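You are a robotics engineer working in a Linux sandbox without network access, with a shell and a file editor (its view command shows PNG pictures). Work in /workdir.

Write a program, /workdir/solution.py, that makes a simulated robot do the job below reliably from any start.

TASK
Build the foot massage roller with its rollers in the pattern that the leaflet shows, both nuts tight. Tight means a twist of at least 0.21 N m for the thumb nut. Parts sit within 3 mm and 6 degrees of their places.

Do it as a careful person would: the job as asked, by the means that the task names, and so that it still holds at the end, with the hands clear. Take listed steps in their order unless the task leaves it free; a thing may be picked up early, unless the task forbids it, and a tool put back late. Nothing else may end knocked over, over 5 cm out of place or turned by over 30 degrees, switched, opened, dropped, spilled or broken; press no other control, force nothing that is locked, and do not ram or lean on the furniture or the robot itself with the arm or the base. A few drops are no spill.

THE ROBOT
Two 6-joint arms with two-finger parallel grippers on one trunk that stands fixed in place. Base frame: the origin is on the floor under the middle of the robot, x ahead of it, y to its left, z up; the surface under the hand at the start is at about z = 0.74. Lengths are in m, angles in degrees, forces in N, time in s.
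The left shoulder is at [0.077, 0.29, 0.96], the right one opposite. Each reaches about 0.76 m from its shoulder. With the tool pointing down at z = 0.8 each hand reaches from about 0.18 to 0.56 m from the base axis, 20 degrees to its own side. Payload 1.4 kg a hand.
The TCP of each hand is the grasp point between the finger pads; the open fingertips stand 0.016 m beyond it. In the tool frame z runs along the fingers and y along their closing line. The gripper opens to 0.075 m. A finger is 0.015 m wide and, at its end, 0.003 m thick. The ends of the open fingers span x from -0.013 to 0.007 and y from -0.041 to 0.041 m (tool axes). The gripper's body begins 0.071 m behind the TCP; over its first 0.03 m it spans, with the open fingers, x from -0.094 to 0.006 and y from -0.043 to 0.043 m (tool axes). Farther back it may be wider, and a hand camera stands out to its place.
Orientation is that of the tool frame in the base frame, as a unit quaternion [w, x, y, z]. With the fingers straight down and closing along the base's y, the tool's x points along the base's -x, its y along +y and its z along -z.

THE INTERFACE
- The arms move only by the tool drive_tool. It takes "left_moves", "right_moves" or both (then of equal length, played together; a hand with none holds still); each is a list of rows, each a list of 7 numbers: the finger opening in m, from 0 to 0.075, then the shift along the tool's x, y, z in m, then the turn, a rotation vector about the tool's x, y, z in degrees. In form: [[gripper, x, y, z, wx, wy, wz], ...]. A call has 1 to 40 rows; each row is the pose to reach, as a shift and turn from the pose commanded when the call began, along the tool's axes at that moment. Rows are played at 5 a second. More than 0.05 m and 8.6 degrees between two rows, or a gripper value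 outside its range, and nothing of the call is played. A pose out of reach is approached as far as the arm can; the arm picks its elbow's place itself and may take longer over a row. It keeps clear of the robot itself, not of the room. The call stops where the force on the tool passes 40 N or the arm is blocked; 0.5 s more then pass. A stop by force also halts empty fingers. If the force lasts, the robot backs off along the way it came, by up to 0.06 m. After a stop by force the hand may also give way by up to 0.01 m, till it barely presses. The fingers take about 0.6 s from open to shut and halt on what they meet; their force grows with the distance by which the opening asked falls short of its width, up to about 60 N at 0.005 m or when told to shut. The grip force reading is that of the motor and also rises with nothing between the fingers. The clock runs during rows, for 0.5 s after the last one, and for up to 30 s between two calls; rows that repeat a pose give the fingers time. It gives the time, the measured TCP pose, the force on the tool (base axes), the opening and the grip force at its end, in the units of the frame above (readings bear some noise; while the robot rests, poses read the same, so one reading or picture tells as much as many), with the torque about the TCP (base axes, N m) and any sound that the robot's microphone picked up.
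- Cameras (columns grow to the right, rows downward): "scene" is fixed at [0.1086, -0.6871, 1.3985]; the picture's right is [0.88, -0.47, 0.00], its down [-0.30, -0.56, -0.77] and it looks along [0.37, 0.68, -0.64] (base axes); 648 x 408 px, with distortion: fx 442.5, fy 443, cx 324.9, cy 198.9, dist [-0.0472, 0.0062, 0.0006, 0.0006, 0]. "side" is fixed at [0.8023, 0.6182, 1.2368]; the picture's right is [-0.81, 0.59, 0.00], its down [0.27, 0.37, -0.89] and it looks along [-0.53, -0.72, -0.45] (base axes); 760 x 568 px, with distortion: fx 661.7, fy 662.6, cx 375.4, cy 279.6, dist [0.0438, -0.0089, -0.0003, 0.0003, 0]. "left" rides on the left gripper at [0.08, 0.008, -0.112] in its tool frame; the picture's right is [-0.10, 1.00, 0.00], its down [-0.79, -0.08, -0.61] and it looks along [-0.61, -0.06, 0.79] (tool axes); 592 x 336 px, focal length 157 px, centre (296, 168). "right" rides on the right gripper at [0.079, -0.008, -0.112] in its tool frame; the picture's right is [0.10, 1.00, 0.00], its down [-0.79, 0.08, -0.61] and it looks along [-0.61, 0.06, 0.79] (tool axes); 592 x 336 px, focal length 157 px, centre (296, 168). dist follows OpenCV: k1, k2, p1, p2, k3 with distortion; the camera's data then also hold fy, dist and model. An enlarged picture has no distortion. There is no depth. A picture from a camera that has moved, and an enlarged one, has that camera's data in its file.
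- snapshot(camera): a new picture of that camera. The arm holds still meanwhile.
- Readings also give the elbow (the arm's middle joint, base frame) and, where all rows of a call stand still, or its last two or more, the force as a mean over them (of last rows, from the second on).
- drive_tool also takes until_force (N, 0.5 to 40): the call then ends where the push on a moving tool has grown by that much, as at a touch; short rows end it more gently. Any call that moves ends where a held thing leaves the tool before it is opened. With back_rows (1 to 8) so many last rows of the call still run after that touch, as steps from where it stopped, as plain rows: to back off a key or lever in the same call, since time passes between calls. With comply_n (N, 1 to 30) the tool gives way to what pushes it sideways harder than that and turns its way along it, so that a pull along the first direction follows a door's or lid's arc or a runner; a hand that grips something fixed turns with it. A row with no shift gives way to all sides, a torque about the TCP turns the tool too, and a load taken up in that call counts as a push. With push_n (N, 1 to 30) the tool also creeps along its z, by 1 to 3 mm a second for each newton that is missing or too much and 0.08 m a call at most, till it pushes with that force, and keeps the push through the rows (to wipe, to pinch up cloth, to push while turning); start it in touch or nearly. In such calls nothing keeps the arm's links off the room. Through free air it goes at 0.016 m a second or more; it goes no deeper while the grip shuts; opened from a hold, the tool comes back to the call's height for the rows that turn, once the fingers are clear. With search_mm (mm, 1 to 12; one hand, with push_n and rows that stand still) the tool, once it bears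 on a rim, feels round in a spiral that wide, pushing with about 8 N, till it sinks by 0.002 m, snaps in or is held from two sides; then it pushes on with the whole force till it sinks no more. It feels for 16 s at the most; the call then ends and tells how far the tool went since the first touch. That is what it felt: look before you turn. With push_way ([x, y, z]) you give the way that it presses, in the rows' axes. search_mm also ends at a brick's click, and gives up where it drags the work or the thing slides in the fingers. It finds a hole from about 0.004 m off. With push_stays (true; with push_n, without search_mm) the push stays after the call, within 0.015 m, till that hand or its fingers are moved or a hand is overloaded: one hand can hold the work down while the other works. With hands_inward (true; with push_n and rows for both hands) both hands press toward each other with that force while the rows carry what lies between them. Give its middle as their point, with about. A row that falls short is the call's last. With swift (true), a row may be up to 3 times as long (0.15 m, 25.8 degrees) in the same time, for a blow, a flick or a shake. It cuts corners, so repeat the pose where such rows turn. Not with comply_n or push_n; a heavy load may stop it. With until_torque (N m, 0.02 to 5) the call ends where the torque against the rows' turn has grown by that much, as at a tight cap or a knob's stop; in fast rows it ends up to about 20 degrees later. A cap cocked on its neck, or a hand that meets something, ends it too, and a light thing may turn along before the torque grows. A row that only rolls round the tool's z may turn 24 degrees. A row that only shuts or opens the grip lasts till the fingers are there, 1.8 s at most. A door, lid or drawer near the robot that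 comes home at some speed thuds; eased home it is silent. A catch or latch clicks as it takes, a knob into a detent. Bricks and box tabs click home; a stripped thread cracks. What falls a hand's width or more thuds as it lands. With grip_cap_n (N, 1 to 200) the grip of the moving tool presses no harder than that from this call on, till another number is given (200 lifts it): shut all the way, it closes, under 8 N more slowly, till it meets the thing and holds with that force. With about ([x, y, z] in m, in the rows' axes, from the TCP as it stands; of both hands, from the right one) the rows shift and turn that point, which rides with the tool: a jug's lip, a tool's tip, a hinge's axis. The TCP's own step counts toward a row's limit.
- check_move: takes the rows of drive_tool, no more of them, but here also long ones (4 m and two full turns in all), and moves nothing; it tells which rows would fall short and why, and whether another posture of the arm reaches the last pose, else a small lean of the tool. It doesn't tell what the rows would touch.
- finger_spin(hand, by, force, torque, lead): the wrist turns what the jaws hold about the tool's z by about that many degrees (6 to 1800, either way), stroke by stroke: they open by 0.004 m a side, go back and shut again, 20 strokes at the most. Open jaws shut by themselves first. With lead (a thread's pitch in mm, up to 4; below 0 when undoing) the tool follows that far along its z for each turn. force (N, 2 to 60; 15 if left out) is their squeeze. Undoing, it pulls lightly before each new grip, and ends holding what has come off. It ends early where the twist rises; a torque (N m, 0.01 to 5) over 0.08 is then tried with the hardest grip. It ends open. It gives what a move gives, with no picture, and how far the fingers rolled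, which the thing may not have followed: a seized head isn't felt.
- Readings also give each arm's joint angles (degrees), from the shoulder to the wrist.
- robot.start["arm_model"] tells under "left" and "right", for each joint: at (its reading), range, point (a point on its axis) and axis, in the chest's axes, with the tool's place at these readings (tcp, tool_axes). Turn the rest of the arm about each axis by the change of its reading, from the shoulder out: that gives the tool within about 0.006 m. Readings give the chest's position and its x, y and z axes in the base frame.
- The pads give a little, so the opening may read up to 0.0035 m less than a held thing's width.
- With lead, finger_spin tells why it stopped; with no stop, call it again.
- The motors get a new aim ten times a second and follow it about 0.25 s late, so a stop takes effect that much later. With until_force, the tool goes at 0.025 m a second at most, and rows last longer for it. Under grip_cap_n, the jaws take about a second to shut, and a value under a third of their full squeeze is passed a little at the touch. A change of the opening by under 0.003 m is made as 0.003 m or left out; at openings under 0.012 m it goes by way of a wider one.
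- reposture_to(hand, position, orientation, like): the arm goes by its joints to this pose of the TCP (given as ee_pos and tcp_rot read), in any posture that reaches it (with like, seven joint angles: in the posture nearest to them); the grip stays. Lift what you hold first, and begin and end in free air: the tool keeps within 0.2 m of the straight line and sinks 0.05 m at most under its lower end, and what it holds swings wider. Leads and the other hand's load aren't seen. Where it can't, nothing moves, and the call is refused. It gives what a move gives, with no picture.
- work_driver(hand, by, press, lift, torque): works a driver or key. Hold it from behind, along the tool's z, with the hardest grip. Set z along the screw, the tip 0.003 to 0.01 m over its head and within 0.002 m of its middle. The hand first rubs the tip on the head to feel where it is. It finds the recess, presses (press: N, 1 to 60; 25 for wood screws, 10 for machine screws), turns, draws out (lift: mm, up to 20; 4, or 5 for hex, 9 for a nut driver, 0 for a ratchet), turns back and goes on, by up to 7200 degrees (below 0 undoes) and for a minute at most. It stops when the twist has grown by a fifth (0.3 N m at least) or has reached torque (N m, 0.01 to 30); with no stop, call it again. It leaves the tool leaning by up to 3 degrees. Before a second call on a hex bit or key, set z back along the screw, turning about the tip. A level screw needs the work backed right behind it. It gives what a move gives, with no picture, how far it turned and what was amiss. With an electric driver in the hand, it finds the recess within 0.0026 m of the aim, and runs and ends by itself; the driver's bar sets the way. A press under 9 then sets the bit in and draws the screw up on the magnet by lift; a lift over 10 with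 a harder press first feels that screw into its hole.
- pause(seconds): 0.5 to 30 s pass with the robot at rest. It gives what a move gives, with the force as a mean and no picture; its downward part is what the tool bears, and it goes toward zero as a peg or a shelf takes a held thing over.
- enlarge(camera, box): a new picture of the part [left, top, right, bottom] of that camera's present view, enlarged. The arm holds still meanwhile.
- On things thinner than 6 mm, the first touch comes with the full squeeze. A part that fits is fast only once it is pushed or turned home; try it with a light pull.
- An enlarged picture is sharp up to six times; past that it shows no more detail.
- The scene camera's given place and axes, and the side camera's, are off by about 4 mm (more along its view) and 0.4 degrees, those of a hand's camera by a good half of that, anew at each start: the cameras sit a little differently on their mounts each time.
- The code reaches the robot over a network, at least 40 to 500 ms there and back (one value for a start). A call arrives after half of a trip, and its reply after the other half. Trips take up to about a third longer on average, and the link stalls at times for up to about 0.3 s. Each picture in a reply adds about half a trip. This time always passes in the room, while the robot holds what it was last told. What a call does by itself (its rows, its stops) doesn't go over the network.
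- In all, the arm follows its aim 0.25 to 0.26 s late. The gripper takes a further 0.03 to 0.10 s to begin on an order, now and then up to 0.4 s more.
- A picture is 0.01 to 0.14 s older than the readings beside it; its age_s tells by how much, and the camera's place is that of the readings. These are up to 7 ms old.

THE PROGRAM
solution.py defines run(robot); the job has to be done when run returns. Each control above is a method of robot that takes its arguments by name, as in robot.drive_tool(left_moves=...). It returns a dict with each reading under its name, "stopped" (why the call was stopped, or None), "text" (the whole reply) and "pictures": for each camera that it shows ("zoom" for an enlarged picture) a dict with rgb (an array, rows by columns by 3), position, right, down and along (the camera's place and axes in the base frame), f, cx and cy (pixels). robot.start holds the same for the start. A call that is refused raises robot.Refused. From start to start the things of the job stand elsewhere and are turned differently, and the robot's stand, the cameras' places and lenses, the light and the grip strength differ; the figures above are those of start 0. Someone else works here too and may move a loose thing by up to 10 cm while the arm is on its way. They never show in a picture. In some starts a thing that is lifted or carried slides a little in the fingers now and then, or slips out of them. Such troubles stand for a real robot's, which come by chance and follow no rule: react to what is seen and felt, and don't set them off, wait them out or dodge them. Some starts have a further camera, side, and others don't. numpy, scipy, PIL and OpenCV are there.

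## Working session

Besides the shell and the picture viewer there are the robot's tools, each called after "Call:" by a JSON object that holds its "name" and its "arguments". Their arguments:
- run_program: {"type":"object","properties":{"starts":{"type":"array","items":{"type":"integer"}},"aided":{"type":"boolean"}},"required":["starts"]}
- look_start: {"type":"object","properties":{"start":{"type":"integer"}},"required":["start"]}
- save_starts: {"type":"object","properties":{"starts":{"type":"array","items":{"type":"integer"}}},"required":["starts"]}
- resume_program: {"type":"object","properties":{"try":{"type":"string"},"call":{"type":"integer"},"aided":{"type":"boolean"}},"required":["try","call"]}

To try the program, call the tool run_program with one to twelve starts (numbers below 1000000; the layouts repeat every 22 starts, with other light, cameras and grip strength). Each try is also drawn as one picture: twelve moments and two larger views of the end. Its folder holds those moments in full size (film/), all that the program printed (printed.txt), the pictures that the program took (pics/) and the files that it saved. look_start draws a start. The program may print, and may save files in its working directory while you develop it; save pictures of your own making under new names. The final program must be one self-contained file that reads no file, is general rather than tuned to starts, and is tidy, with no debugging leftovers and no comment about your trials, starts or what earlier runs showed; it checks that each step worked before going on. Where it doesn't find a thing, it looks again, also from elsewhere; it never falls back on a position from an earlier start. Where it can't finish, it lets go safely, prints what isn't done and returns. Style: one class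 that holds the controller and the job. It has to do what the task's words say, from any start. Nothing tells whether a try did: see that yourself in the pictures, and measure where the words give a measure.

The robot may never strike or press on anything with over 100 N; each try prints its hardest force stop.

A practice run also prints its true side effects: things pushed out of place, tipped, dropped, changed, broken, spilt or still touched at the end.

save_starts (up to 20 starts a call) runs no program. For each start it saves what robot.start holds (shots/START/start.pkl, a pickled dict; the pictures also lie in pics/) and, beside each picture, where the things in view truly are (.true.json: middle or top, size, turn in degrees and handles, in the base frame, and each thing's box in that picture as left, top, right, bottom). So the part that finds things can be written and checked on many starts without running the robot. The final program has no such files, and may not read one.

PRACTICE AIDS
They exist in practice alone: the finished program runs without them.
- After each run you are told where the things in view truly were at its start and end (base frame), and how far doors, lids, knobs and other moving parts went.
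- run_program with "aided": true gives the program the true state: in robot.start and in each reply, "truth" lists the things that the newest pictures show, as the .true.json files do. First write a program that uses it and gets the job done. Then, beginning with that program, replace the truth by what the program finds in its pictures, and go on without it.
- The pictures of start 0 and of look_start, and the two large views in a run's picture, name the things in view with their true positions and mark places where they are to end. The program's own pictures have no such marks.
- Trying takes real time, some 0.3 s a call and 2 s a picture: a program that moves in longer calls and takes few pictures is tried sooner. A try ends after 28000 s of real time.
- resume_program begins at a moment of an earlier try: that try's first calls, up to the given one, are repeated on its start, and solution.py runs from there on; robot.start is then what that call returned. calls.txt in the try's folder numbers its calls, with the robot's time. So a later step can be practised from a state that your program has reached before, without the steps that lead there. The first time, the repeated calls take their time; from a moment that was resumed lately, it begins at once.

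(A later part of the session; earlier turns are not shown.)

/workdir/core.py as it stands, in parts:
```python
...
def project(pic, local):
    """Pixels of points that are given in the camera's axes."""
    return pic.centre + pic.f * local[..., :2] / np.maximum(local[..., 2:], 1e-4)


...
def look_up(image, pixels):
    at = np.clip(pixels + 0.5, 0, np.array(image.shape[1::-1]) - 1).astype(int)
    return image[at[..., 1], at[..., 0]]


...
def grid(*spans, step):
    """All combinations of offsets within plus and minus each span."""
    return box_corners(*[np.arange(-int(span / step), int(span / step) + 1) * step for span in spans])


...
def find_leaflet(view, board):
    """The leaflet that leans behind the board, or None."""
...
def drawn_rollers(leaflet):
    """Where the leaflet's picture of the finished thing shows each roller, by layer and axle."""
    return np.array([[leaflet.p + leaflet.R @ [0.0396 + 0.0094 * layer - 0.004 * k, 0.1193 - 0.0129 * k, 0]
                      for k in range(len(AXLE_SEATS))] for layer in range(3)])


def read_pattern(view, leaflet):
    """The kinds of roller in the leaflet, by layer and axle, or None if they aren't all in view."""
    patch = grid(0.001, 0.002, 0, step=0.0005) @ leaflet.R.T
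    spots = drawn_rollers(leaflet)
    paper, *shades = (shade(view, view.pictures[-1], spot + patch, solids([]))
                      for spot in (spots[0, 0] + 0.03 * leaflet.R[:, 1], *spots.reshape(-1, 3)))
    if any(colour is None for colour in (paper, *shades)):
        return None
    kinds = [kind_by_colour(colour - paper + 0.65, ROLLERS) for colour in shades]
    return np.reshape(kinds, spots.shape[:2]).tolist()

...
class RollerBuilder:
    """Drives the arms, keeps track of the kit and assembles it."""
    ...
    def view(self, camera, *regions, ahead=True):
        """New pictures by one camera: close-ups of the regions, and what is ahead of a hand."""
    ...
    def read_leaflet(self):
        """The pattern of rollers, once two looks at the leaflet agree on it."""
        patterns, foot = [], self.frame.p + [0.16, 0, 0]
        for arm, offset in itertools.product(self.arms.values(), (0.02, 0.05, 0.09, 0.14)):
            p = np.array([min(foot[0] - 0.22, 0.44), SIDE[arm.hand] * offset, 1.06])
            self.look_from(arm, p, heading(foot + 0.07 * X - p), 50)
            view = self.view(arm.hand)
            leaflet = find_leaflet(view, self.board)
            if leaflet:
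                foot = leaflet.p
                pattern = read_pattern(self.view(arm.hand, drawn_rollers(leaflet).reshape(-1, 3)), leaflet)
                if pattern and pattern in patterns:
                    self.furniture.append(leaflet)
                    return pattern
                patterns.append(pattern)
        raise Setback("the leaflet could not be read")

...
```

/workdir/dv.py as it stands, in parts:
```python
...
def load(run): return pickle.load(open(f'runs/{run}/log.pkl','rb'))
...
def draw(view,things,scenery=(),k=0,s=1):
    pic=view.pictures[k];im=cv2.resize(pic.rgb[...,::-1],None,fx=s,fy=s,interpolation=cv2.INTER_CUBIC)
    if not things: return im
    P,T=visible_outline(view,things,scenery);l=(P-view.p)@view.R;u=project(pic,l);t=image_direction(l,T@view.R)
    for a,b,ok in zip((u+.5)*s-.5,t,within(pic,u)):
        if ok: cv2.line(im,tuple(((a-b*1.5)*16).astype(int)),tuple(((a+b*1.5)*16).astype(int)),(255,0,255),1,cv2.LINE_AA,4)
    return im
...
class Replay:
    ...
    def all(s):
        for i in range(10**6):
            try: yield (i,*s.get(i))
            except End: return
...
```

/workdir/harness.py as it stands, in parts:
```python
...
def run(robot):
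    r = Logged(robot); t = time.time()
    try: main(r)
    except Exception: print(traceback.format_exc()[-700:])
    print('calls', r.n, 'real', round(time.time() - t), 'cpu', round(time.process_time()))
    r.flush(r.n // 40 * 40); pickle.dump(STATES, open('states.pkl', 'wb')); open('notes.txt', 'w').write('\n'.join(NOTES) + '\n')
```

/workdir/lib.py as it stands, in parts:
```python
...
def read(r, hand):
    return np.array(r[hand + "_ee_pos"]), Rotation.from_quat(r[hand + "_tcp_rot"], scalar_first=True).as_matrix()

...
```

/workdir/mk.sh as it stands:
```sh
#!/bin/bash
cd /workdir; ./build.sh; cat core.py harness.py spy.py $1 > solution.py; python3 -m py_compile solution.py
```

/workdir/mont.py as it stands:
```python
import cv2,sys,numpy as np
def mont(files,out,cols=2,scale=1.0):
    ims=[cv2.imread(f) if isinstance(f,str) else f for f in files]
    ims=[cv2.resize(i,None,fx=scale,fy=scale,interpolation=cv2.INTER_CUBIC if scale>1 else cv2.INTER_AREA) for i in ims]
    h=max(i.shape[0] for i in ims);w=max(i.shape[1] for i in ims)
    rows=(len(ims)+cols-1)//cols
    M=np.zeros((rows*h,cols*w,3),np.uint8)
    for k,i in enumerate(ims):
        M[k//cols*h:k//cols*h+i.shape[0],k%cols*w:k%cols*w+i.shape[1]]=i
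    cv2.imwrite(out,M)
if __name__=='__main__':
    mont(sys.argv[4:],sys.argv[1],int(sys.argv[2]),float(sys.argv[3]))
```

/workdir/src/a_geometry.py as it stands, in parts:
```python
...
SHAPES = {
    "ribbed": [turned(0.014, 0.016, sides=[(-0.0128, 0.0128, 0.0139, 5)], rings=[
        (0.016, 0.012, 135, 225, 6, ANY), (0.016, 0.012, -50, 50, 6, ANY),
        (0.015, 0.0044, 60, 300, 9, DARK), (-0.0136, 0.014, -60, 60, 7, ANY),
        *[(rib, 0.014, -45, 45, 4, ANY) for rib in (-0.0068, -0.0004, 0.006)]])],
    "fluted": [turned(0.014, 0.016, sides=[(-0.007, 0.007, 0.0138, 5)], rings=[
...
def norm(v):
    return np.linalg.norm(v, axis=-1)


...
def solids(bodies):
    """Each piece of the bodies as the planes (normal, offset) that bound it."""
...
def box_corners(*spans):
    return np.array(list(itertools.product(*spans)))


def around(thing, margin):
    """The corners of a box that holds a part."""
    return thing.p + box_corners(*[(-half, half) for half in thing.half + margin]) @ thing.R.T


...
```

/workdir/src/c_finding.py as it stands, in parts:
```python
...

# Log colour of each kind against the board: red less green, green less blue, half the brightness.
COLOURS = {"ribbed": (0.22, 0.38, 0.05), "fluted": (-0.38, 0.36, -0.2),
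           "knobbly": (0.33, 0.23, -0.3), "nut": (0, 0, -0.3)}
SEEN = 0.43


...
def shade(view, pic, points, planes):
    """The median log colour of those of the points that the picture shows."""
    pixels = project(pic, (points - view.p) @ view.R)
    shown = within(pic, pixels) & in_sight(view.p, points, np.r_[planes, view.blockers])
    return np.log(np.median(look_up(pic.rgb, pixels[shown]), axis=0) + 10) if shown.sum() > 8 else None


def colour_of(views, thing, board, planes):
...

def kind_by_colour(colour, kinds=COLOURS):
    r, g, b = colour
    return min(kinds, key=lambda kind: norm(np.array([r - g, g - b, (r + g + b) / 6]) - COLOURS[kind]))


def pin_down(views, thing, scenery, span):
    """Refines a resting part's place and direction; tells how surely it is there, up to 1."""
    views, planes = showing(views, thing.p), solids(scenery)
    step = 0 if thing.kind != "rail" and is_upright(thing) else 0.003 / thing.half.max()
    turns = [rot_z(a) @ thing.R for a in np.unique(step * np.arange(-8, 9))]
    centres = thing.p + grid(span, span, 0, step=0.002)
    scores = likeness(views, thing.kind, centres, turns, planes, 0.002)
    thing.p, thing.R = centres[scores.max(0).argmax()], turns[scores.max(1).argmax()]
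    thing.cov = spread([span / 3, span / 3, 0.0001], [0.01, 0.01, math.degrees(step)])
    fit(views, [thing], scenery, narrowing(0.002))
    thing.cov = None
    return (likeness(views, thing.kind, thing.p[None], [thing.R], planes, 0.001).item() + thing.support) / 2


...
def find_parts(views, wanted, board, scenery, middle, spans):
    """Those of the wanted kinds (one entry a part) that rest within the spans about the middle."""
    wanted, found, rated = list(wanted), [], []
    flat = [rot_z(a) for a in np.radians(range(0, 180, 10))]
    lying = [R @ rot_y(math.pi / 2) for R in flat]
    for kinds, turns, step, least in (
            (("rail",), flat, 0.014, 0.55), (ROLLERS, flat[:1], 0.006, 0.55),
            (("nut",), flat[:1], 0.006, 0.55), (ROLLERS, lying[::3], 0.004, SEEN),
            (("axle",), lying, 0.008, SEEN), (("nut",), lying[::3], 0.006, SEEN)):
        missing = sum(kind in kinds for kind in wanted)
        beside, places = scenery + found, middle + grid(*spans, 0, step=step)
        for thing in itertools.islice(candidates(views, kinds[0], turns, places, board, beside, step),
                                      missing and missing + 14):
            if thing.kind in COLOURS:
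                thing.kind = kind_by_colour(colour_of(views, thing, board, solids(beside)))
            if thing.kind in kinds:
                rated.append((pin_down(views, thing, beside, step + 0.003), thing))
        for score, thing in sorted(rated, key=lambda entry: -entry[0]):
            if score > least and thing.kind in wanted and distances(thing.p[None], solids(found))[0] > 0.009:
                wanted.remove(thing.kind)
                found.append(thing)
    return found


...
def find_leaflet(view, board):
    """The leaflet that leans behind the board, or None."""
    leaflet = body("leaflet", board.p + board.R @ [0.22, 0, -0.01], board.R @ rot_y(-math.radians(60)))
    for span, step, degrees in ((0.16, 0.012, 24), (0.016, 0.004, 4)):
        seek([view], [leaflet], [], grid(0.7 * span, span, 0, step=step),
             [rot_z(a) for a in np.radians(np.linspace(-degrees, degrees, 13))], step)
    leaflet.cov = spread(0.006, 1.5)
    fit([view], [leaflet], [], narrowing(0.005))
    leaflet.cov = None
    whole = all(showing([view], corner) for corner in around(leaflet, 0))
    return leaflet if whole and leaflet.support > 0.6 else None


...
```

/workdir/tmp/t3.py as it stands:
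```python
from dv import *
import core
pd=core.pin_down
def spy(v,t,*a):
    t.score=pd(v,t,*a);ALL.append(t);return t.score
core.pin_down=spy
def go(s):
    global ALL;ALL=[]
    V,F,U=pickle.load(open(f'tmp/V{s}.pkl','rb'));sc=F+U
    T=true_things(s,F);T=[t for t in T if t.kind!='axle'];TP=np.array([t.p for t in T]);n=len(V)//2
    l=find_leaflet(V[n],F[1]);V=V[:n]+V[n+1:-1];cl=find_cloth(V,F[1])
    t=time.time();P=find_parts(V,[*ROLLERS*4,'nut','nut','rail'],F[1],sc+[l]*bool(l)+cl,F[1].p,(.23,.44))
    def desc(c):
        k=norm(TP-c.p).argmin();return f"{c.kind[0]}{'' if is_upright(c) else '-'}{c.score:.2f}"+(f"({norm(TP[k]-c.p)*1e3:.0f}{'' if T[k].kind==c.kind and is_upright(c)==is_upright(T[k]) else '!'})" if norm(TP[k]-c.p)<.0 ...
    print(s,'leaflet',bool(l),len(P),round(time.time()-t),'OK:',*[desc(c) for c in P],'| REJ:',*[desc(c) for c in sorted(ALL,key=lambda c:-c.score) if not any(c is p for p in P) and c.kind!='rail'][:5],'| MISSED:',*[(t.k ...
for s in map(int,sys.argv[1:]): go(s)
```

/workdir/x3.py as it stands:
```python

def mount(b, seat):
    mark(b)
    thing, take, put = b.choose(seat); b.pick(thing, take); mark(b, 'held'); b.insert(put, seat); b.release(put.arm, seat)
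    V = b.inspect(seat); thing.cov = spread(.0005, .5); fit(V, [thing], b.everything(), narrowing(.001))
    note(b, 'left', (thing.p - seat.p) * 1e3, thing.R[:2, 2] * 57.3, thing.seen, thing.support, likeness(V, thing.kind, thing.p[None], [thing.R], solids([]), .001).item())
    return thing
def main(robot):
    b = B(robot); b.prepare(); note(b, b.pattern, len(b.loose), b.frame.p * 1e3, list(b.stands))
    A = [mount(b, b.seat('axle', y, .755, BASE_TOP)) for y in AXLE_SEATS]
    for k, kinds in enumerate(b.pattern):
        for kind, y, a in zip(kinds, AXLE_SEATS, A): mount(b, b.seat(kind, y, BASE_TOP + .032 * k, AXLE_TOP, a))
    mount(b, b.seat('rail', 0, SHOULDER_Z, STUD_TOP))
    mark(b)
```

Call:
{"name": "run_program", "arguments": {"starts": [0,18,17,2], "aided": true}}

```text
start 0: the program ran to its end; ended at 80 s after 64 calls; force stops 0; side effects: none; picture: runs/015_start0/film.png
truly, at the start (base frame, m): roller axle middle [0.53, -0.22, 0.814], turned -90.0 degrees; roller axle middle [0.53, -0.268, 0.814], turned -90.0 degrees; roller axle middle [0.53, -0.316, 0.814], turned -90.0 degrees; roller axle middle [0.53, -0.364, 0.814], turned -90.0 degrees; ribbed roller middle [0.478, 0.2, 0.768], turned 120.0 degrees; fluted roller middle [0.299, 0.296, 0.754], turned -176.0 degrees; fluted roller middle [0.333, -0.257, 0.768], turned 62.0 degrees; ribbed roller middle [0.522, 0.054, 0.768], turned -93.0 degrees; knobbly roller middle [0.344, 0.223, 0.768], turned -3.0 degrees; knobbly roller middle [0.392, 0.073, 0.768], turned 34.0 degrees; knobbly roller middle [0.386, -0.361, 0.768], turned 177.0 degrees; knobbly roller middle [0.591, 0.201, 0.754], turned -93.0 degrees; ribbed roller middle [0.34, 0.158, 0.768],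 turned -90.0 degrees; fluted roller middle [0.503, 0.247, 0.768], turned -5.0 degrees; fluted roller middle [0.45, -0.236, 0.768], turned -90.0 degrees; ribbed roller middle [0.522, 0.102, 0.768], turned -12.0 degrees
truly, at the end (base frame, m): roller axle middle [0.53, -0.22, 0.814], turned -90.0 degrees; roller axle middle [0.53, -0.268, 0.814], turned -90.0 degrees; roller axle middle [0.53, -0.316, 0.814], turned -90.0 degrees; roller axle middle [0.53, -0.364, 0.814], turned -90.0 degrees; ribbed roller middle [0.478, 0.2, 0.768], turned 120.0 degrees; fluted roller middle [0.299, 0.296, 0.754], turned -176.0 degrees; fluted roller middle [0.333, -0.257, 0.768], turned 62.0 degrees; ribbed roller middle [0.522, 0.054, 0.768], turned -93.0 degrees; knobbly roller middle [0.344, 0.223, 0.768], turned -3.0 degrees; knobbly roller middle [0.392, 0.073, 0.768], turned 34.0 degrees; knobbly roller middle [0.386, -0.361, 0.768], turned 177.0 degrees; knobbly roller middle [0.591, 0.201, 0.754], turned -93.0 degrees; ribbed roller middle [0.34, 0.158, 0.768], turned -90.0 degrees; fluted roller middle [0.503, 0.247, 0.768], turned -5.0 degrees; fluted roller middle [0.45, -0.236, 0.768], turned -90.0 degrees; ribbed roller middle [0.522, 0.102, 0.768], turned -12.0 degrees
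Traceback (most recent call last):
  File "solution.py", line 1417, in run
    try: main(r)
         ~~~~^^^
  File "solution.py", line 1451, in main
    b = B(robot); b.prepare(); note(b, b.pattern, len(b.loose), b.frame.p * 1e3, list(b.stands))
                  ~~~~~~~~~^^
  File "solution.py", line 1241, in prepare
    self.pattern = self.read_leaflet()
                   ~~~~~~~~~~~~~~~~~^^
  File "solution.py", line 1236, in read_leaflet
    raise Setback("the leaflet could not be read")
<run_path>.Setback: the leaflet could not be read

calls 64 real 71 cpu 4

start 18: the program ran to its end; ended at 82 s after 64 calls; force stops 0; side effects: none; picture: runs/015_start18/film.png
truly, at the start (base frame, m): roller axle middle [0.63, -0.12, 0.814], turned -90.0 degrees; roller axle middle [0.63, -0.168, 0.814], turned -90.0 degrees; roller axle middle [0.63, -0.216, 0.814], turned -90.0 degrees; roller axle middle [0.63, -0.264, 0.814], turned -90.0 degrees; ribbed roller middle [0.367, 0.3, 0.754], turned 90.0 degrees; fluted roller middle [0.572, 0.303, 0.768], turned -75.0 degrees; fluted roller middle [0.555, -0.139, 0.768], turned -17.0 degrees; ribbed roller middle [0.354, 0.179, 0.754], turned -89.0 degrees; knobbly roller middle [0.393, 0.392, 0.754], turned -176.0 degrees; knobbly roller middle [0.471, 0.185, 0.768], turned -9.0 degrees; knobbly roller middle [0.521, -0.247, 0.768], turned 121.0 degrees; knobbly roller middle [0.468, 0.338, 0.768], turned 61.0 degrees; ribbed roller middle [0.454, 0.274, 0.768], turned -33.0 degrees; fluted roller middle [0.608, -0.083, 0.768], turned -149.0 degrees; fluted roller middle [0.408, -0.151, 0.768], turned 84.0 degrees; ribbed roller middle [0.622, 0.345, 0.768], turned -5.0 degrees
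truly, at the end (base frame, m): roller axle middle [0.63, -0.12, 0.814], turned -90.0 degrees; roller axle middle [0.63, -0.168, 0.814], turned -90.0 degrees; roller axle middle [0.63, -0.216, 0.814], turned -90.0 degrees; roller axle middle [0.63, -0.264, 0.814], turned -90.0 degrees; ribbed roller middle [0.367, 0.3, 0.754], turned 90.0 degrees; fluted roller middle [0.572, 0.303, 0.768], turned -75.0 degrees; fluted roller middle [0.555, -0.139, 0.768], turned -17.0 degrees; ribbed roller middle [0.354, 0.179, 0.754], turned -89.0 degrees; knobbly roller middle [0.393, 0.392, 0.754], turned -176.0 degrees; knobbly roller middle [0.471, 0.185, 0.768], turned -9.0 degrees; knobbly roller middle [0.521, -0.247, 0.768], turned 121.0 degrees; knobbly roller middle [0.468, 0.338, 0.768], turned 61.0 degrees; ribbed roller middle [0.454, 0.274, 0.768], turned -33.0 degrees; fluted roller middle [0.608, -0.083, 0.768], turned -149.0 degrees; fluted roller middle [0.408, -0.151, 0.768], turned 84.0 degrees; ribbed roller middle [0.622, 0.345, 0.768], turned -5.0 degrees
Traceback (most recent call last):
  File "solution.py", line 1417, in run
    try: main(r)
         ~~~~^^^
  File "solution.py", line 1451, in main
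    b = B(robot); b.prepare(); note(b, b.pattern, len(b.loose), b.frame.p * 1e3, list(b.stands))
                  ~~~~~~~~~^^
  File "solution.py", line 1241, in prepare
    self.pattern = self.read_leaflet()
                   ~~~~~~~~~~~~~~~~~^^
  File "solution.py", line 1236, in read_leaflet
    raise Setback("the leaflet could not be read")
<run_path>.Setback: the leaflet could not be read

calls 64 real 72 cpu 4

start 17: the program ran to its end; ended at 89 s after 64 calls; force stops 0; side effects: none; picture: runs/015_start17/film.png
truly, at the start (base frame, m): roller axle middle [0.48, -0.27, 0.814], turned -90.0 degrees; roller axle middle [0.48, -0.318, 0.814], turned -90.0 degrees; roller axle middle [0.48, -0.366, 0.814], turned -90.0 degrees; roller axle middle [0.48, -0.414, 0.814], turned -90.0 degrees; ribbed roller middle [0.221, -0.072, 0.754], turned -89.0 degrees; fluted roller middle [0.22, 0.115, 0.754], turned 96.0 degrees; fluted roller middle [0.417, -0.286, 0.768], turned 132.0 degrees; ribbed roller middle [0.459, 0.178, 0.768], turned 136.0 degrees; knobbly roller middle [0.292, 0.131, 0.768], turned 140.0 degrees; knobbly roller middle [0.299, 0.19, 0.768], turned -137.0 degrees; knobbly roller middle [0.266, -0.331, 0.768], turned 114.0 degrees; knobbly roller middle [0.415, 0.024, 0.768], turned 4.0 degrees; ribbed roller middle [0.501, 0.105, 0.768], turned 57.0 degrees; fluted roller middle [0.496, -0.011, 0.768], turned -164.0 degrees; fluted roller middle [0.347, -0.313, 0.768], turned 177.0 degrees; ribbed roller middle [0.219, -0.006, 0.754], turned 88.0 degrees
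truly, at the end (base frame, m): roller axle middle [0.48, -0.27, 0.814], turned -90.0 degrees; roller axle middle [0.48, -0.318, 0.814], turned -90.0 degrees; roller axle middle [0.48, -0.366, 0.814], turned -90.0 degrees; roller axle middle [0.48, -0.414, 0.814], turned -90.0 degrees; ribbed roller middle [0.221, -0.072, 0.754], turned -89.0 degrees; fluted roller middle [0.22, 0.115, 0.754], turned 96.0 degrees; fluted roller middle [0.417, -0.286, 0.768], turned 132.0 degrees; ribbed roller middle [0.459, 0.178, 0.768], turned 136.0 degrees; knobbly roller middle [0.292, 0.131, 0.768], turned 140.0 degrees; knobbly roller middle [0.299, 0.19, 0.768], turned -137.0 degrees; knobbly roller middle [0.266, -0.331, 0.768], turned 114.0 degrees; knobbly roller middle [0.415, 0.024, 0.768], turned 4.0 degrees; ribbed roller middle [0.501, 0.105, 0.768], turned 57.0 degrees; fluted roller middle [0.496, -0.011, 0.768], turned -164.0 degrees; fluted roller middle [0.347, -0.313, 0.768], turned 177.0 degrees; ribbed roller middle [0.219, -0.006, 0.754], turned 88.0 degrees
Traceback (most recent call last):
  File "solution.py", line 1417, in run
    try: main(r)
         ~~~~^^^
  File "solution.py", line 1451, in main
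    b = B(robot); b.prepare(); note(b, b.pattern, len(b.loose), b.frame.p * 1e3, list(b.stands))
                  ~~~~~~~~~^^
  File "solution.py", line 1241, in prepare
    self.pattern = self.read_leaflet()
                   ~~~~~~~~~~~~~~~~~^^
  File "solution.py", line 1236, in read_leaflet
    raise Setback("the leaflet could not be read")
<run_path>.Setback: the leaflet could not be read

calls 64 real 78 cpu 4

start 2: the program ran to its end; ended at 73 s after 64 calls; force stops 0; side effects: none; picture: runs/015_start2/film.png
truly, at the start (base frame, m): roller axle middle [0.53, -0.07, 0.814], turned -90.0 degrees; roller axle middle [0.53, -0.118, 0.814], turned -90.0 degrees; roller axle middle [0.53, -0.166, 0.814], turned -90.0 degrees; roller axle middle [0.53, -0.214, 0.814], turned -90.0 degrees; ribbed roller middle [0.259, 0.233, 0.754], turned 98.0 degrees; fluted roller middle [0.48, 0.44, 0.754], turned 171.0 degrees; fluted roller middle [0.442, -0.119, 0.768], turned -109.0 degrees; ribbed roller middle [0.552, 0.341, 0.768], turned 144.0 degrees; knobbly roller middle [0.476, -0.057, 0.768], turned 125.0 degrees; knobbly roller middle [0.453, 0.367, 0.768], turned 94.0 degrees; knobbly roller middle [0.3, -0.216, 0.768], turned -166.0 degrees; knobbly roller middle [0.559, 0.444, 0.754], turned -175.0 degrees; ribbed roller middle [0.316, 0.436, 0.754], turned 7.0 degrees; fluted roller middle [0.26, 0.026, 0.754], turned 94.0 degrees; fluted roller middle [0.495, -0.228, 0.768], turned -110.0 degrees; ribbed roller middle [0.503, 0.241, 0.768], turned 76.0 degrees
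truly, at the end (base frame, m): roller axle middle [0.53, -0.07, 0.814], turned -90.0 degrees; roller axle middle [0.53, -0.118, 0.814], turned -90.0 degrees; roller axle middle [0.53, -0.166, 0.814], turned -90.0 degrees; roller axle middle [0.53, -0.214, 0.814], turned -90.0 degrees; ribbed roller middle [0.259, 0.233, 0.754], turned 98.0 degrees; fluted roller middle [0.48, 0.44, 0.754], turned 171.0 degrees; fluted roller middle [0.442, -0.119, 0.768], turned -109.0 degrees; ribbed roller middle [0.552, 0.341, 0.768], turned 144.0 degrees; knobbly roller middle [0.476, -0.057, 0.768], turned 125.0 degrees; knobbly roller middle [0.453, 0.367, 0.768], turned 94.0 degrees; knobbly roller middle [0.3, -0.216, 0.768], turned -166.0 degrees; knobbly roller middle [0.559, 0.444, 0.754], turned -175.0 degrees; ribbed roller middle [0.316, 0.436, 0.754], turned 7.0 degrees; fluted roller middle [0.26, 0.026, 0.754], turned 94.0 degrees; fluted roller middle [0.495, -0.228, 0.768], turned -110.0 degrees; ribbed roller middle [0.503, 0.241, 0.768], turned 76.0 degrees
Traceback (most recent call last):
  File "solution.py", line 1417, in run
    try: main(r)
         ~~~~^^^
  File "solution.py", line 1451, in main
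    b = B(robot); b.prepare(); note(b, b.pattern, len(b.loose), b.frame.p * 1e3, list(b.stands))
                  ~~~~~~~~~^^
  File "solution.py", line 1241, in prepare
    self.pattern = self.read_leaflet()
                   ~~~~~~~~~~~~~~~~~^^
  File "solution.py", line 1236, in read_leaflet
    raise Setback("the leaflet could not be read")
<run_path>.Setback: the leaflet could not be read

calls 64 real 70 cpu 5
```

```bash
cd /workdir && sed -i 's/except Exception: print(traceback.format_exc()\[-700:\])/except Exception as e: print(repr(e)); NOTES.append(traceback.format_exc()[-900:])/' harness.py && cat >> dv.py <<'E'
def play(run,x,g):
    for f in ('harness.py','spy.py',x): exec(open(f).read(),g)
    R=Replay(run);R.truth=[];type(R).n=property(lambda s:s.i)
    st=[l for l in open(f'runs/{run}/solution.py') if l.startswith("STATE = b")]
    if st: exec(st[0],g)
    try: g['main'](R)
    except (End,Setback) as e: print('end',e)
def sheet(ims,h=336,cols=2): mont([cv2.resize(i,(i.shape[1]*h//i.shape[0],h),interpolation=cv2.INTER_AREA) for i in ims],'tmp/m0.png',cols)
E
cat > tmp/r1.py <<'E'
from dv import *
import core
ims=[]
fl=core.find_leaflet
def spy(v,b):
    l=fl(v,b);ims.append(draw(v,[l] if l else []));return l
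core.find_leaflet=spy
for s in (0,18,17,2): play(f'015_start{s}','x3.py',globals())
sheet([i for k,i in enumerate(ims) if k%8 in (0,3,5)],200,3)
E
./py tmp/r1.py
```

```text
end the leaflet could not be read
end the leaflet could not be read
end the leaflet could not be read
end the leaflet could not be read
```

View /workdir/tmp/m0.png

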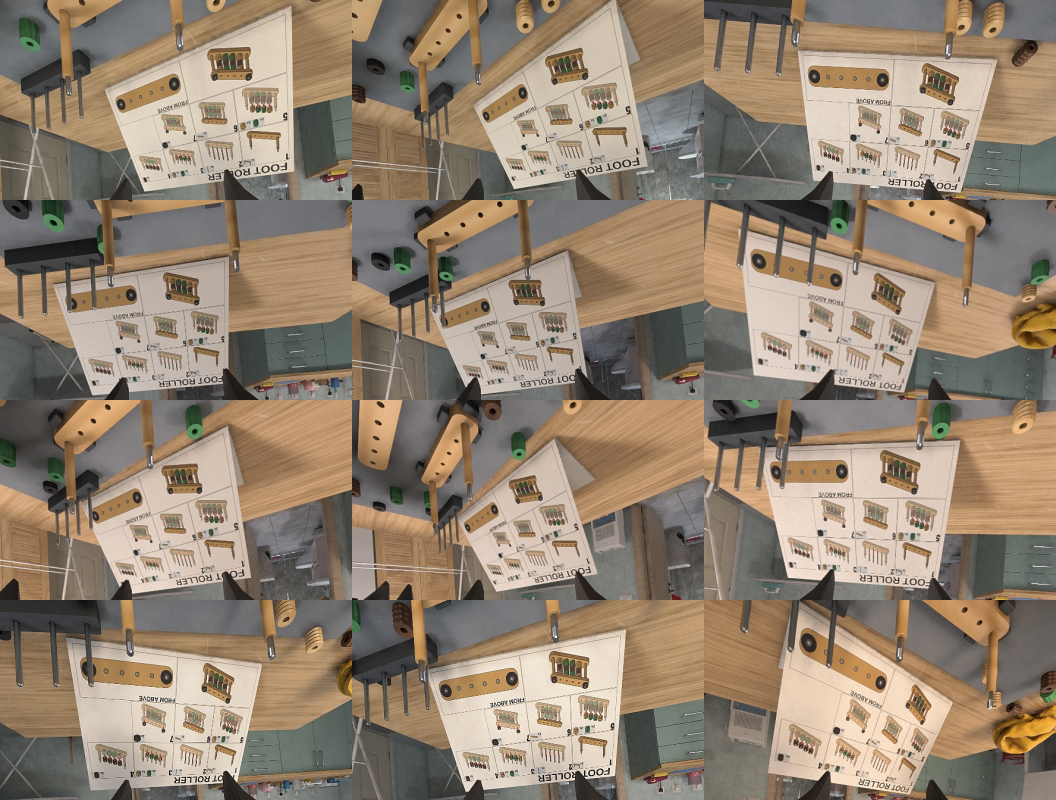

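```bash
cd /workdir && python3 - <<'E'
s=open('/workdir/src/a_geometry.py').read()
s=s.replace("    return thing.p + box_corners(*[(-half, half) for half in thing.half + margin]) @ thing.R.T","""    corners = box_corners(*[(-half, half) for half in thing.half + margin])
    return thing.p + (SHAPES[thing.kind][0].at + corners) @ thing.R.T""")
open('/workdir/src/a_geometry.py','w').write(s)
s=open('/workdir/src/c_finding.py').read()
s=s.replace("def read_pattern(view, leaflet):","def read_pattern(view, leaflet, scenery):").replace("spot + patch, solids([]))","spot + patch, solids(scenery))")
open('/workdir/src/c_finding.py','w').write(s)
s=open('/workdir/src/f_survey.py').read()
s=s.replace("""                pattern = read_pattern(self.view(arm.hand, drawn_rollers(leaflet).reshape(-1, 3)), leaflet)
""","""                view = self.view(arm.hand, drawn_rollers(leaflet).reshape(-1, 3), ahead=False)
                pattern = read_pattern(view, leaflet, self.fixture)
""").replace("- p), 50)","- p), 53)")
open('/workdir/src/f_survey.py','w').write(s)
E
./build.sh; cat > tmp/r1.py <<'E'
from dv import *
import core
fl=core.find_leaflet
def spy(v,b):
    l=fl(v,b);p=l and read_pattern(v,l,[]);print(l and (round(float(l.support),2),p and ''.join(k[0] for r in p for k in r)),end=' ');return None
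core.find_leaflet=spy
for s in (0,18,17,2): play(f'015_start{s}','x3.py',globals())
E
./py tmp/r1.py; ./mk.sh x3.py
```

```text
end the left arm fell short of its goal
end the left arm fell short of its goal
end the left arm fell short of its goal
end the left arm fell short of its goal
```

```bash
cd /workdir && sed -i 's/^core.find_leaflet=spy/core.find_leaflet=spy;RollerBuilder.travel=lambda b,arm,g:b.play(arm,[g])/' tmp/r1.py; ./py tmp/r1.py
```

```text
(0.78, 'rffrkkkkrffr') (0.81, 'rffrkkkkrffr') None None (0.79, 'kffrkkkkrffr') (0.8, 'kffkkkkkrffr') (0.83, 'rffrkkkkrffr') (0.85, 'kffrkkkkkffr') end the leaflet could not be read
(0.81, 'rffrkkkkrffr') (0.8, 'rffrkkkkrffr') (0.81, 'rffrkkkkrffr') (0.97, 'rffrkkkkrffr') (0.83, 'rffrkkkkrffr') (0.81, 'rffrkkkkrffr') (0.81, 'rffrkkkkrffr') (0.83, 'rffrkkkkrffr') end the leaflet could not be read
(0.82, 'rffrkkkkrffr') (0.81, 'rffrkkkkrffr') (0.81, 'rffrkkkkrffr') (0.84, 'rffrkkkkrffr') (0.82, 'rffrkkkkrffr') (0.77, 'rffrkkkkrffr') (0.81, 'rffrkkkkrffr') None end the leaflet could not be read
(0.79, 'rffrkkkkrffr') (0.72, 'rffrkkkkrffr') (0.73, 'kffrkkkkrffk') (0.72, 'rffrkkkkrffk') None None None None end the leaflet could not be read
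```

```bash
cd /workdir && cat > tmp/r1.py <<'E'
from dv import *
import core
fl=core.find_leaflet;ims=[];L=[]
def spy(v,b):
    l=fl(v,b);v.pictures[0].fields={};L.append((v,b))
    if l:
        S=drawn_rollers(l).reshape(-1,3);pic=v.pictures[0];u=project(pic,(S-v.p)@v.R);c=u.mean(0);s=1.8
        M=np.array([[s,0,120-s*c[0]],[0,s,130-s*c[1]]]);im=cv2.warpAffine(draw(v,[l]),M,(240,200),flags=cv2.INTER_CUBIC)
        for a in u*s+M[:,2]: cv2.circle(im,tuple(a.round().astype(int)),1,(255,255,0),-1)
        ims.append(im)
core.find_leaflet=spy;RollerBuilder.travel=lambda b,arm,g:b.play(arm,[g])
for s in (0,2,18,17): play(f'015_start{s}','x3.py',globals())
mont(ims[:20],'tmp/m0.png',5);pickle.dump(L,open('tmp/L.pkl','wb'))
E
./py tmp/r1.py
```

```text
end the leaflet could not be read
end the leaflet could not be read
end the leaflet could not be read
end the leaflet could not be read
```

View /workdir/tmp/m0.png

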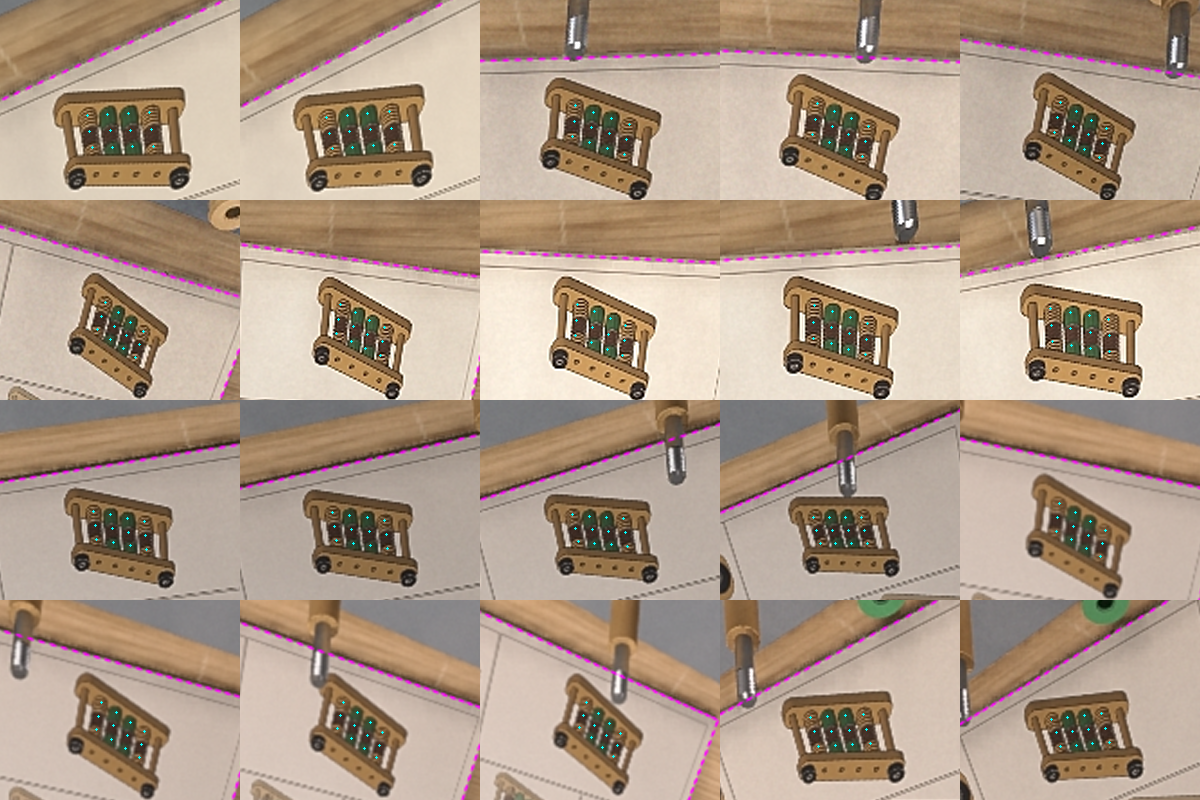

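```bash
cd /workdir && cat > tmp/r2.py <<'E'
from dv import *
import core
L=pickle.load(open('tmp/L.pkl','rb'));D={}
def add(v,l,tag):
    patch = grid(0.0018, 0.0024, 0, step=0.0006) @ l.R.T;S=drawn_rollers(l);pic=v.pictures[-1]
    for nm,fn in (('med',np.median),('mean',np.mean)):
        pa,*sh=[np.log(fn(look_up(pic.rgb,project(pic,(s+patch-v.p)@v.R)),axis=0)+10) for s in (S[0,0]+.03*l.R[:,1],*S.reshape(-1,3))]
        for k,c in zip('rffrkkkkrffr',sh):
            r,g,b=c-pa;D.setdefault((nm,k),[]).append((r-g,g-b,(r+g+b)/6))
for v,b in L:
    l=find_leaflet(v,b)
    if l: add(v,l,'')
for k in sorted(D): A=np.array(D[k]);print(k,A.mean(0),A.min(0),A.max(0))
E
./py tmp/r2.py
```

```text
('mean', 'f') [-0.3   0.26 -0.52] [-0.36  0.14 -0.56] [ 0.06  0.34 -0.35]
('mean', 'k') [ 0.19  0.12 -0.59] [-0.13  0.07 -0.64] [ 0.27  0.2  -0.33]
('mean', 'r') [ 0.18  0.27 -0.37] [ 0.14  0.15 -0.53] [ 0.22  0.35 -0.3 ]
('med', 'f') [-0.31  0.27 -0.52] [-0.38  0.16 -0.59] [ 0.08  0.4  -0.41]
('med', 'k') [ 0.2   0.11 -0.6 ] [-0.15  0.05 -0.64] [ 0.3   0.28 -0.34]
('med', 'r') [ 0.19  0.31 -0.41] [ 0.11  0.09 -0.97] [ 0.47  1.31 -0.23]
```

```bash
cd /workdir && python3 - <<'E'
s=open('/workdir/src/c_finding.py').read()
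s=s.replace('''SEEN = 0.43
''','''PRINTED = {"ribbed": (0.18, 0.27, -0.37), "fluted": (-0.31, 0.26, -0.52), "knobbly": (0.2, 0.12, -0.6)}
SEEN = 0.43
''')
s=s.replace("# Log colour of each kind against the board: red less green, green less blue, half the brightness.","# Log colour of each kind against the board, and in print against the paper:\n# red less green, green less blue, half the brightness.")
s=s.replace("The median log colour","The log colour").replace("np.log(np.median(look_up(pic.rgb, pixels[shown]), axis=0) + 10)","np.log(look_up(pic.rgb, pixels[shown]).mean(0) + 10)")
a=s.index('def kind_by_colour');b=s.index('def pin_down')
s=s[:a]+'''def nearest_colour(colour, palette):
    """How far a colour is from the nearest in the palette, and that one's kind."""
    r, g, b = colour
    return min((norm(np.array([r - g, g - b, (r + g + b) / 6]) - known), kind) for kind, known in palette.items())


'''+s[b:]
s=s.replace("kind_by_colour(colour_of(views, thing, board, solids(beside)))","nearest_colour(colour_of(views, thing, board, solids(beside)), COLOURS)[1]")
a=s.index('def read_pattern')
s=s[:a]+'''def read_pattern(view, leaflet, scenery):
    """The kinds of roller in the leaflet, by layer and axle, or None unless all are plain to see."""
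    patch = grid(0.0019, 0.0025, 0, step=0.0006) @ leaflet.R.T
    spots, planes, readings = drawn_rollers(leaflet), solids(scenery), []
    for shift in grid(0.005, 0.005, 0, step=0.0015) @ leaflet.R.T:
        paper, *shades = (shade(view, view.pictures[-1], spot + shift + patch, planes)
                          for spot in (spots[0, 0] + 0.035 * leaflet.R[:, 1], *spots.reshape(-1, 3)))
        if all(colour is not None for colour in (paper, *shades)):
            doubts, kinds = zip(*[nearest_colour(colour - paper, PRINTED) for colour in shades])
            readings.append((max(doubts), np.reshape(kinds, spots.shape[:2]).tolist()))
    return min(readings)[1] if readings and min(readings)[0] < 0.13 else None
'''
open('/workdir/src/c_finding.py','w').write(s.replace("leaflet.support > 0.6","leaflet.support > 0.55"))
E
./mk.sh x3.py; cat > tmp/r2.py <<'E'
from dv import *
for v,b in pickle.load(open('tmp/L.pkl','rb')):
    l=find_leaflet(v,b);p=l and read_pattern(v,l,[]);print(l and (round(float(l.support),2),p and ''.join(k[0] for r in p for k in r)=='rffrkkkkrffr'),end=' ')
E
./py tmp/r2.py; ./py tmp/t3.py 2 & ./py tmp/t3.py 14; wait
```

```text
(0.78, True) (0.81, True) None None (0.79, True) (0.8, True) (0.83, True) (0.85, True) (0.78, False) (0.74, True) (0.74, True) (0.72, True) None None None None (0.81, True) (0.8, True) (0.81, True) (0.97, True) (0.83, True) (0.81, True) (0.78, True) (0.83, True) (0.82, True) (0.81, True) (0.81, True) (0.84, True) (0.82, True) (0.77, True) (0.81, True) (0.58, True) 14 leaflet False 15 24 OK: r0.85 k0.92(0) k0.90(0) f0.86(0) k0.86(0) f0.82(1) f0.80(1) k0.79(1) r0.77(1) f0.71(0) r0.67(1) n0.76 n0.75 r-0.56(0) r-0.51(1) | REJ: n0.33(22!) r0.30(5!) n0.29(19!) r0.28(5!) r-0.28 | MISSED:
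2 leaflet True 15 24 OK: r0.85 f0.90(0) f0.89(0) k0.87(0) k0.85(1) r0.79(0) r0.77(1) k0.71(1) n0.77 f-0.76(1) f-0.75(1) k-0.73(1) r-0.56(0) r-0.54(2) n0.54 | REJ: f0.33(2!) k0.33(7!) r0.30(3!) r0.30(4!) f0.25(4!) | MISSED:
```

Call:
{"name": "run_program", "arguments": {"starts": [0,18,17,2], "aided": true}}

```text
start 0: the program ran to its end; ended at 317 s after 280 calls; force stops 0; side effects: none; picture: runs/016_start0/film.png
truly, at the start (base frame, m): roller axle middle [0.53, -0.22, 0.814], turned -90.0 degrees; roller axle middle [0.53, -0.268, 0.814], turned -90.0 degrees; roller axle middle [0.53, -0.316, 0.814], turned -90.0 degrees; roller axle middle [0.53, -0.364, 0.814], turned -90.0 degrees; ribbed roller middle [0.478, 0.2, 0.768], turned 120.0 degrees; fluted roller middle [0.299, 0.296, 0.754], turned -176.0 degrees; fluted roller middle [0.333, -0.257, 0.768], turned 62.0 degrees; ribbed roller middle [0.522, 0.054, 0.768], turned -93.0 degrees; knobbly roller middle [0.344, 0.223, 0.768], turned -3.0 degrees; knobbly roller middle [0.392, 0.073, 0.768], turned 34.0 degrees; knobbly roller middle [0.386, -0.361, 0.768], turned 177.0 degrees; knobbly roller middle [0.591, 0.201, 0.754], turned -93.0 degrees; ribbed roller middle [0.34, 0.158, 0.768], turned -90.0 degrees; fluted roller middle [0.503, 0.247, 0.768], turned -5.0 degrees; fluted roller middle [0.45, -0.236, 0.768], turned -90.0 degrees; ribbed roller middle [0.522, 0.102, 0.768], turned -12.0 degrees
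truly, at the end (base frame, m): roller axle middle [0.451, -0.052, 0.817], turned -79.0 degrees; roller axle middle [0.45, -0.019, 0.817], turned -70.0 degrees; roller axle middle [0.45, -0.087, 0.817], turned -69.0 degrees; roller axle middle [0.45, -0.121, 0.817], turned -80.0 degrees; ribbed roller middle [0.478, 0.2, 0.768], turned 120.0 degrees; fluted roller middle [0.299, 0.296, 0.754], turned -176.0 degrees; fluted roller middle [0.333, -0.257, 0.768], turned 62.0 degrees; ribbed roller middle [0.522, 0.054, 0.768], turned -93.0 degrees; knobbly roller middle [0.344, 0.223, 0.768], turned -3.0 degrees; knobbly roller middle [0.392, 0.073, 0.768], turned 34.0 degrees; knobbly roller middle [0.386, -0.361, 0.768], turned 177.0 degrees; knobbly roller middle [0.591, 0.201, 0.754], turned -93.0 degrees; ribbed roller middle [0.34, 0.158, 0.768], turned -90.0 degrees; fluted roller middle [0.503, 0.247, 0.768], turned -5.0 degrees; fluted roller middle [0.45, -0.236, 0.768], turned -90.0 degrees; ribbed roller middle [0.522, 0.102, 0.768], turned -12.0 degrees
Setback('the right arm fell short of its goal')
calls 280 real 547 cpu 53

start 18: the program ran to its end; ended at 503 s after 453 calls; force stops 0; side effects: foot roller roller12 is still touched; picture: runs/016_start18/film.png
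truly, at the start (base frame, m): roller axle middle [0.63, -0.12, 0.814], turned -90.0 degrees; roller axle middle [0.63, -0.168, 0.814], turned -90.0 degrees; roller axle middle [0.63, -0.216, 0.814], turned -90.0 degrees; roller axle middle [0.63, -0.264, 0.814], turned -90.0 degrees; ribbed roller middle [0.367, 0.3, 0.754], turned 90.0 degrees; fluted roller middle [0.572, 0.303, 0.768], turned -75.0 degrees; fluted roller middle [0.555, -0.139, 0.768], turned -17.0 degrees; ribbed roller middle [0.354, 0.179, 0.754], turned -89.0 degrees; knobbly roller middle [0.393, 0.392, 0.754], turned -176.0 degrees; knobbly roller middle [0.471, 0.185, 0.768], turned -9.0 degrees; knobbly roller middle [0.521, -0.247, 0.768], turned 121.0 degrees; knobbly roller middle [0.468, 0.338, 0.768], turned 61.0 degrees; ribbed roller middle [0.454, 0.274, 0.768], turned -33.0 degrees; fluted roller middle [0.608, -0.083, 0.768], turned -149.0 degrees; fluted roller middle [0.408, -0.151, 0.768], turned 84.0 degrees; ribbed roller middle [0.622, 0.345, 0.768], turned -5.0 degrees
truly, at the end (base frame, m): roller axle middle [0.55, -0.021, 0.817], turned -99.0 degrees; roller axle middle [0.55, 0.012, 0.817], turned -81.0 degrees; roller axle middle [0.551, 0.047, 0.817], turned -54.0 degrees; roller axle middle [0.55, 0.081, 0.817], turned -51.0 degrees; ribbed roller middle [0.367, 0.3, 0.754], turned 90.0 degrees; fluted roller middle [0.552, 0.047, 0.862], turned -152.0 degrees; fluted roller middle [0.555, -0.139, 0.768], turned -17.0 degrees; ribbed roller middle [0.354, 0.179, 0.754], turned -89.0 degrees; knobbly roller middle [0.393, 0.392, 0.754], turned -176.0 degrees; knobbly roller middle [0.471, 0.185, 0.768], turned -9.0 degrees; knobbly roller middle [0.521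, -0.247, 0.768], turned 121.0 degrees; knobbly roller middle [0.468, 0.338, 0.768], turned 61.0 degrees; ribbed roller middle [0.55, 0.08, 0.786], turned -86.0 degrees; fluted roller middle [0.608, -0.083, 0.768], turned -149.0 degrees; fluted roller middle [0.408, -0.151, 0.768], turned 84.0 degrees; ribbed roller middle [0.622, 0.345, 0.768], turned -5.0 degrees
Refused('row 1 steps farther than a row can; nothing moved')
calls 453 real 864 cpu 68

start 17: the program ran to its end; ended at 235 s after 182 calls; force stops 0; side effects: foot roller axle2 is still touched; picture: runs/016_start17/film.png
truly, at the start (base frame, m): roller axle middle [0.48, -0.27, 0.814], turned -90.0 degrees; roller axle middle [0.48, -0.318, 0.814], turned -90.0 degrees; roller axle middle [0.48, -0.366, 0.814], turned -90.0 degrees; roller axle middle [0.48, -0.414, 0.814], turned -90.0 degrees; ribbed roller middle [0.221, -0.072, 0.754], turned -89.0 degrees; fluted roller middle [0.22, 0.115, 0.754], turned 96.0 degrees; fluted roller middle [0.417, -0.286, 0.768], turned 132.0 degrees; ribbed roller middle [0.459, 0.178, 0.768], turned 136.0 degrees; knobbly roller middle [0.292, 0.131, 0.768], turned 140.0 degrees; knobbly roller middle [0.299, 0.19, 0.768], turned -137.0 degrees; knobbly roller middle [0.266, -0.331, 0.768], turned 114.0 degrees; knobbly roller middle [0.415, 0.024, 0.768], turned 4.0 degrees; ribbed roller middle [0.501, 0.105, 0.768], turned 57.0 degrees; fluted roller middle [0.496, -0.011, 0.768], turned -164.0 degrees; fluted roller middle [0.347, -0.313, 0.768], turned 177.0 degrees; ribbed roller middle [0.219, -0.006, 0.754], turned 88.0 degrees
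truly, at the end (base frame, m): roller axle middle [0.48, -0.27, 0.814], turned -90.0 degrees; roller axle middle [0.398, -0.071, 0.835], turned -68.0 degrees; roller axle middle [0.48, -0.366, 0.814], turned -90.0 degrees; roller axle middle [0.48, -0.414, 0.814], turned -90.0 degrees; ribbed roller middle [0.221, -0.072, 0.754], turned -89.0 degrees; fluted roller middle [0.22, 0.115, 0.754], turned 96.0 degrees; fluted roller middle [0.417, -0.286, 0.768], turned 132.0 degrees; ribbed roller middle [0.459, 0.178, 0.768], turned 136.0 degrees; knobbly roller middle [0.292, 0.131, 0.768], turned 140.0 degrees; knobbly roller middle [0.299, 0.19, 0.768], turned -137.0 degrees; knobbly roller middle [0.266, -0.331, 0.768], turned 114.0 degrees; knobbly roller middle [0.415, 0.024, 0.768], turned 4.0 degrees; ribbed roller middle [0.501, 0.105, 0.768], turned 57.0 degrees; fluted roller middle [0.496, -0.011, 0.768], turned -164.0 degrees; fluted roller middle [0.347, -0.313, 0.768], turned 177.0 degrees; ribbed roller middle [0.219, -0.006, 0.754], turned 88.0 degrees
Setback('the axle does not go into its place')
calls 182 real 394 cpu 48

start 2: the program ran to its end; ended at 612 s after 630 calls; force stops 0; side effects: none; picture: runs/016_start2/film.png
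truly, at the start (base frame, m): roller axle middle [0.53, -0.07, 0.814], turned -90.0 degrees; roller axle middle [0.53, -0.118, 0.814], turned -90.0 degrees; roller axle middle [0.53, -0.166, 0.814], turned -90.0 degrees; roller axle middle [0.53, -0.214, 0.814], turned -90.0 degrees; ribbed roller middle [0.259, 0.233, 0.754], turned 98.0 degrees; fluted roller middle [0.48, 0.44, 0.754], turned 171.0 degrees; fluted roller middle [0.442, -0.119, 0.768], turned -109.0 degrees; ribbed roller middle [0.552, 0.341, 0.768], turned 144.0 degrees; knobbly roller middle [0.476, -0.057, 0.768], turned 125.0 degrees; knobbly roller middle [0.453, 0.367, 0.768], turned 94.0 degrees; knobbly roller middle [0.3, -0.216, 0.768], turned -166.0 degrees; knobbly roller middle [0.559, 0.444, 0.754], turned -175.0 degrees; ribbed roller middle [0.316, 0.436, 0.754], turned 7.0 degrees; fluted roller middle [0.26, 0.026, 0.754], turned 94.0 degrees; fluted roller middle [0.495, -0.228, 0.768], turned -110.0 degrees; ribbed roller middle [0.503, 0.241, 0.768], turned 76.0 degrees
truly, at the end (base frame, m): roller axle middle [0.45, 0.029, 0.817], turned -110.0 degrees; roller axle middle [0.45, 0.063, 0.817], turned -34.0 degrees; roller axle middle [0.45, 0.097, 0.817], turned -51.0 degrees; roller axle middle [0.449, 0.131, 0.817], turned -39.0 degrees; ribbed roller middle [0.259, 0.233, 0.754], turned 98.0 degrees; fluted roller middle [0.48, 0.44, 0.754], turned 171.0 degrees; fluted roller middle [0.45, 0.097, 0.786], turned -149.0 degrees; ribbed roller middle [0.45, 0.029, 0.786], turned 55.0 degrees; knobbly roller middle [0.476, -0.057, 0.768], turned 125.0 degrees; knobbly roller middle [0.449, 0.131, 0.818], turned 4.0 degrees; knobbly roller middle [0.3, -0.216,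 0.768], turned -166.0 degrees; knobbly roller middle [0.559, 0.444, 0.754], turned -175.0 degrees; ribbed roller middle [0.316, 0.436, 0.754], turned 7.0 degrees; fluted roller middle [0.26, 0.026, 0.754], turned 94.0 degrees; fluted roller middle [0.45, 0.063, 0.786], turned -39.0 degrees; ribbed roller middle [0.449, 0.131, 0.786], turned -4.0 degrees
Setback('the left arm fell short of its goal')
calls 630 real 1030 cpu 89
```

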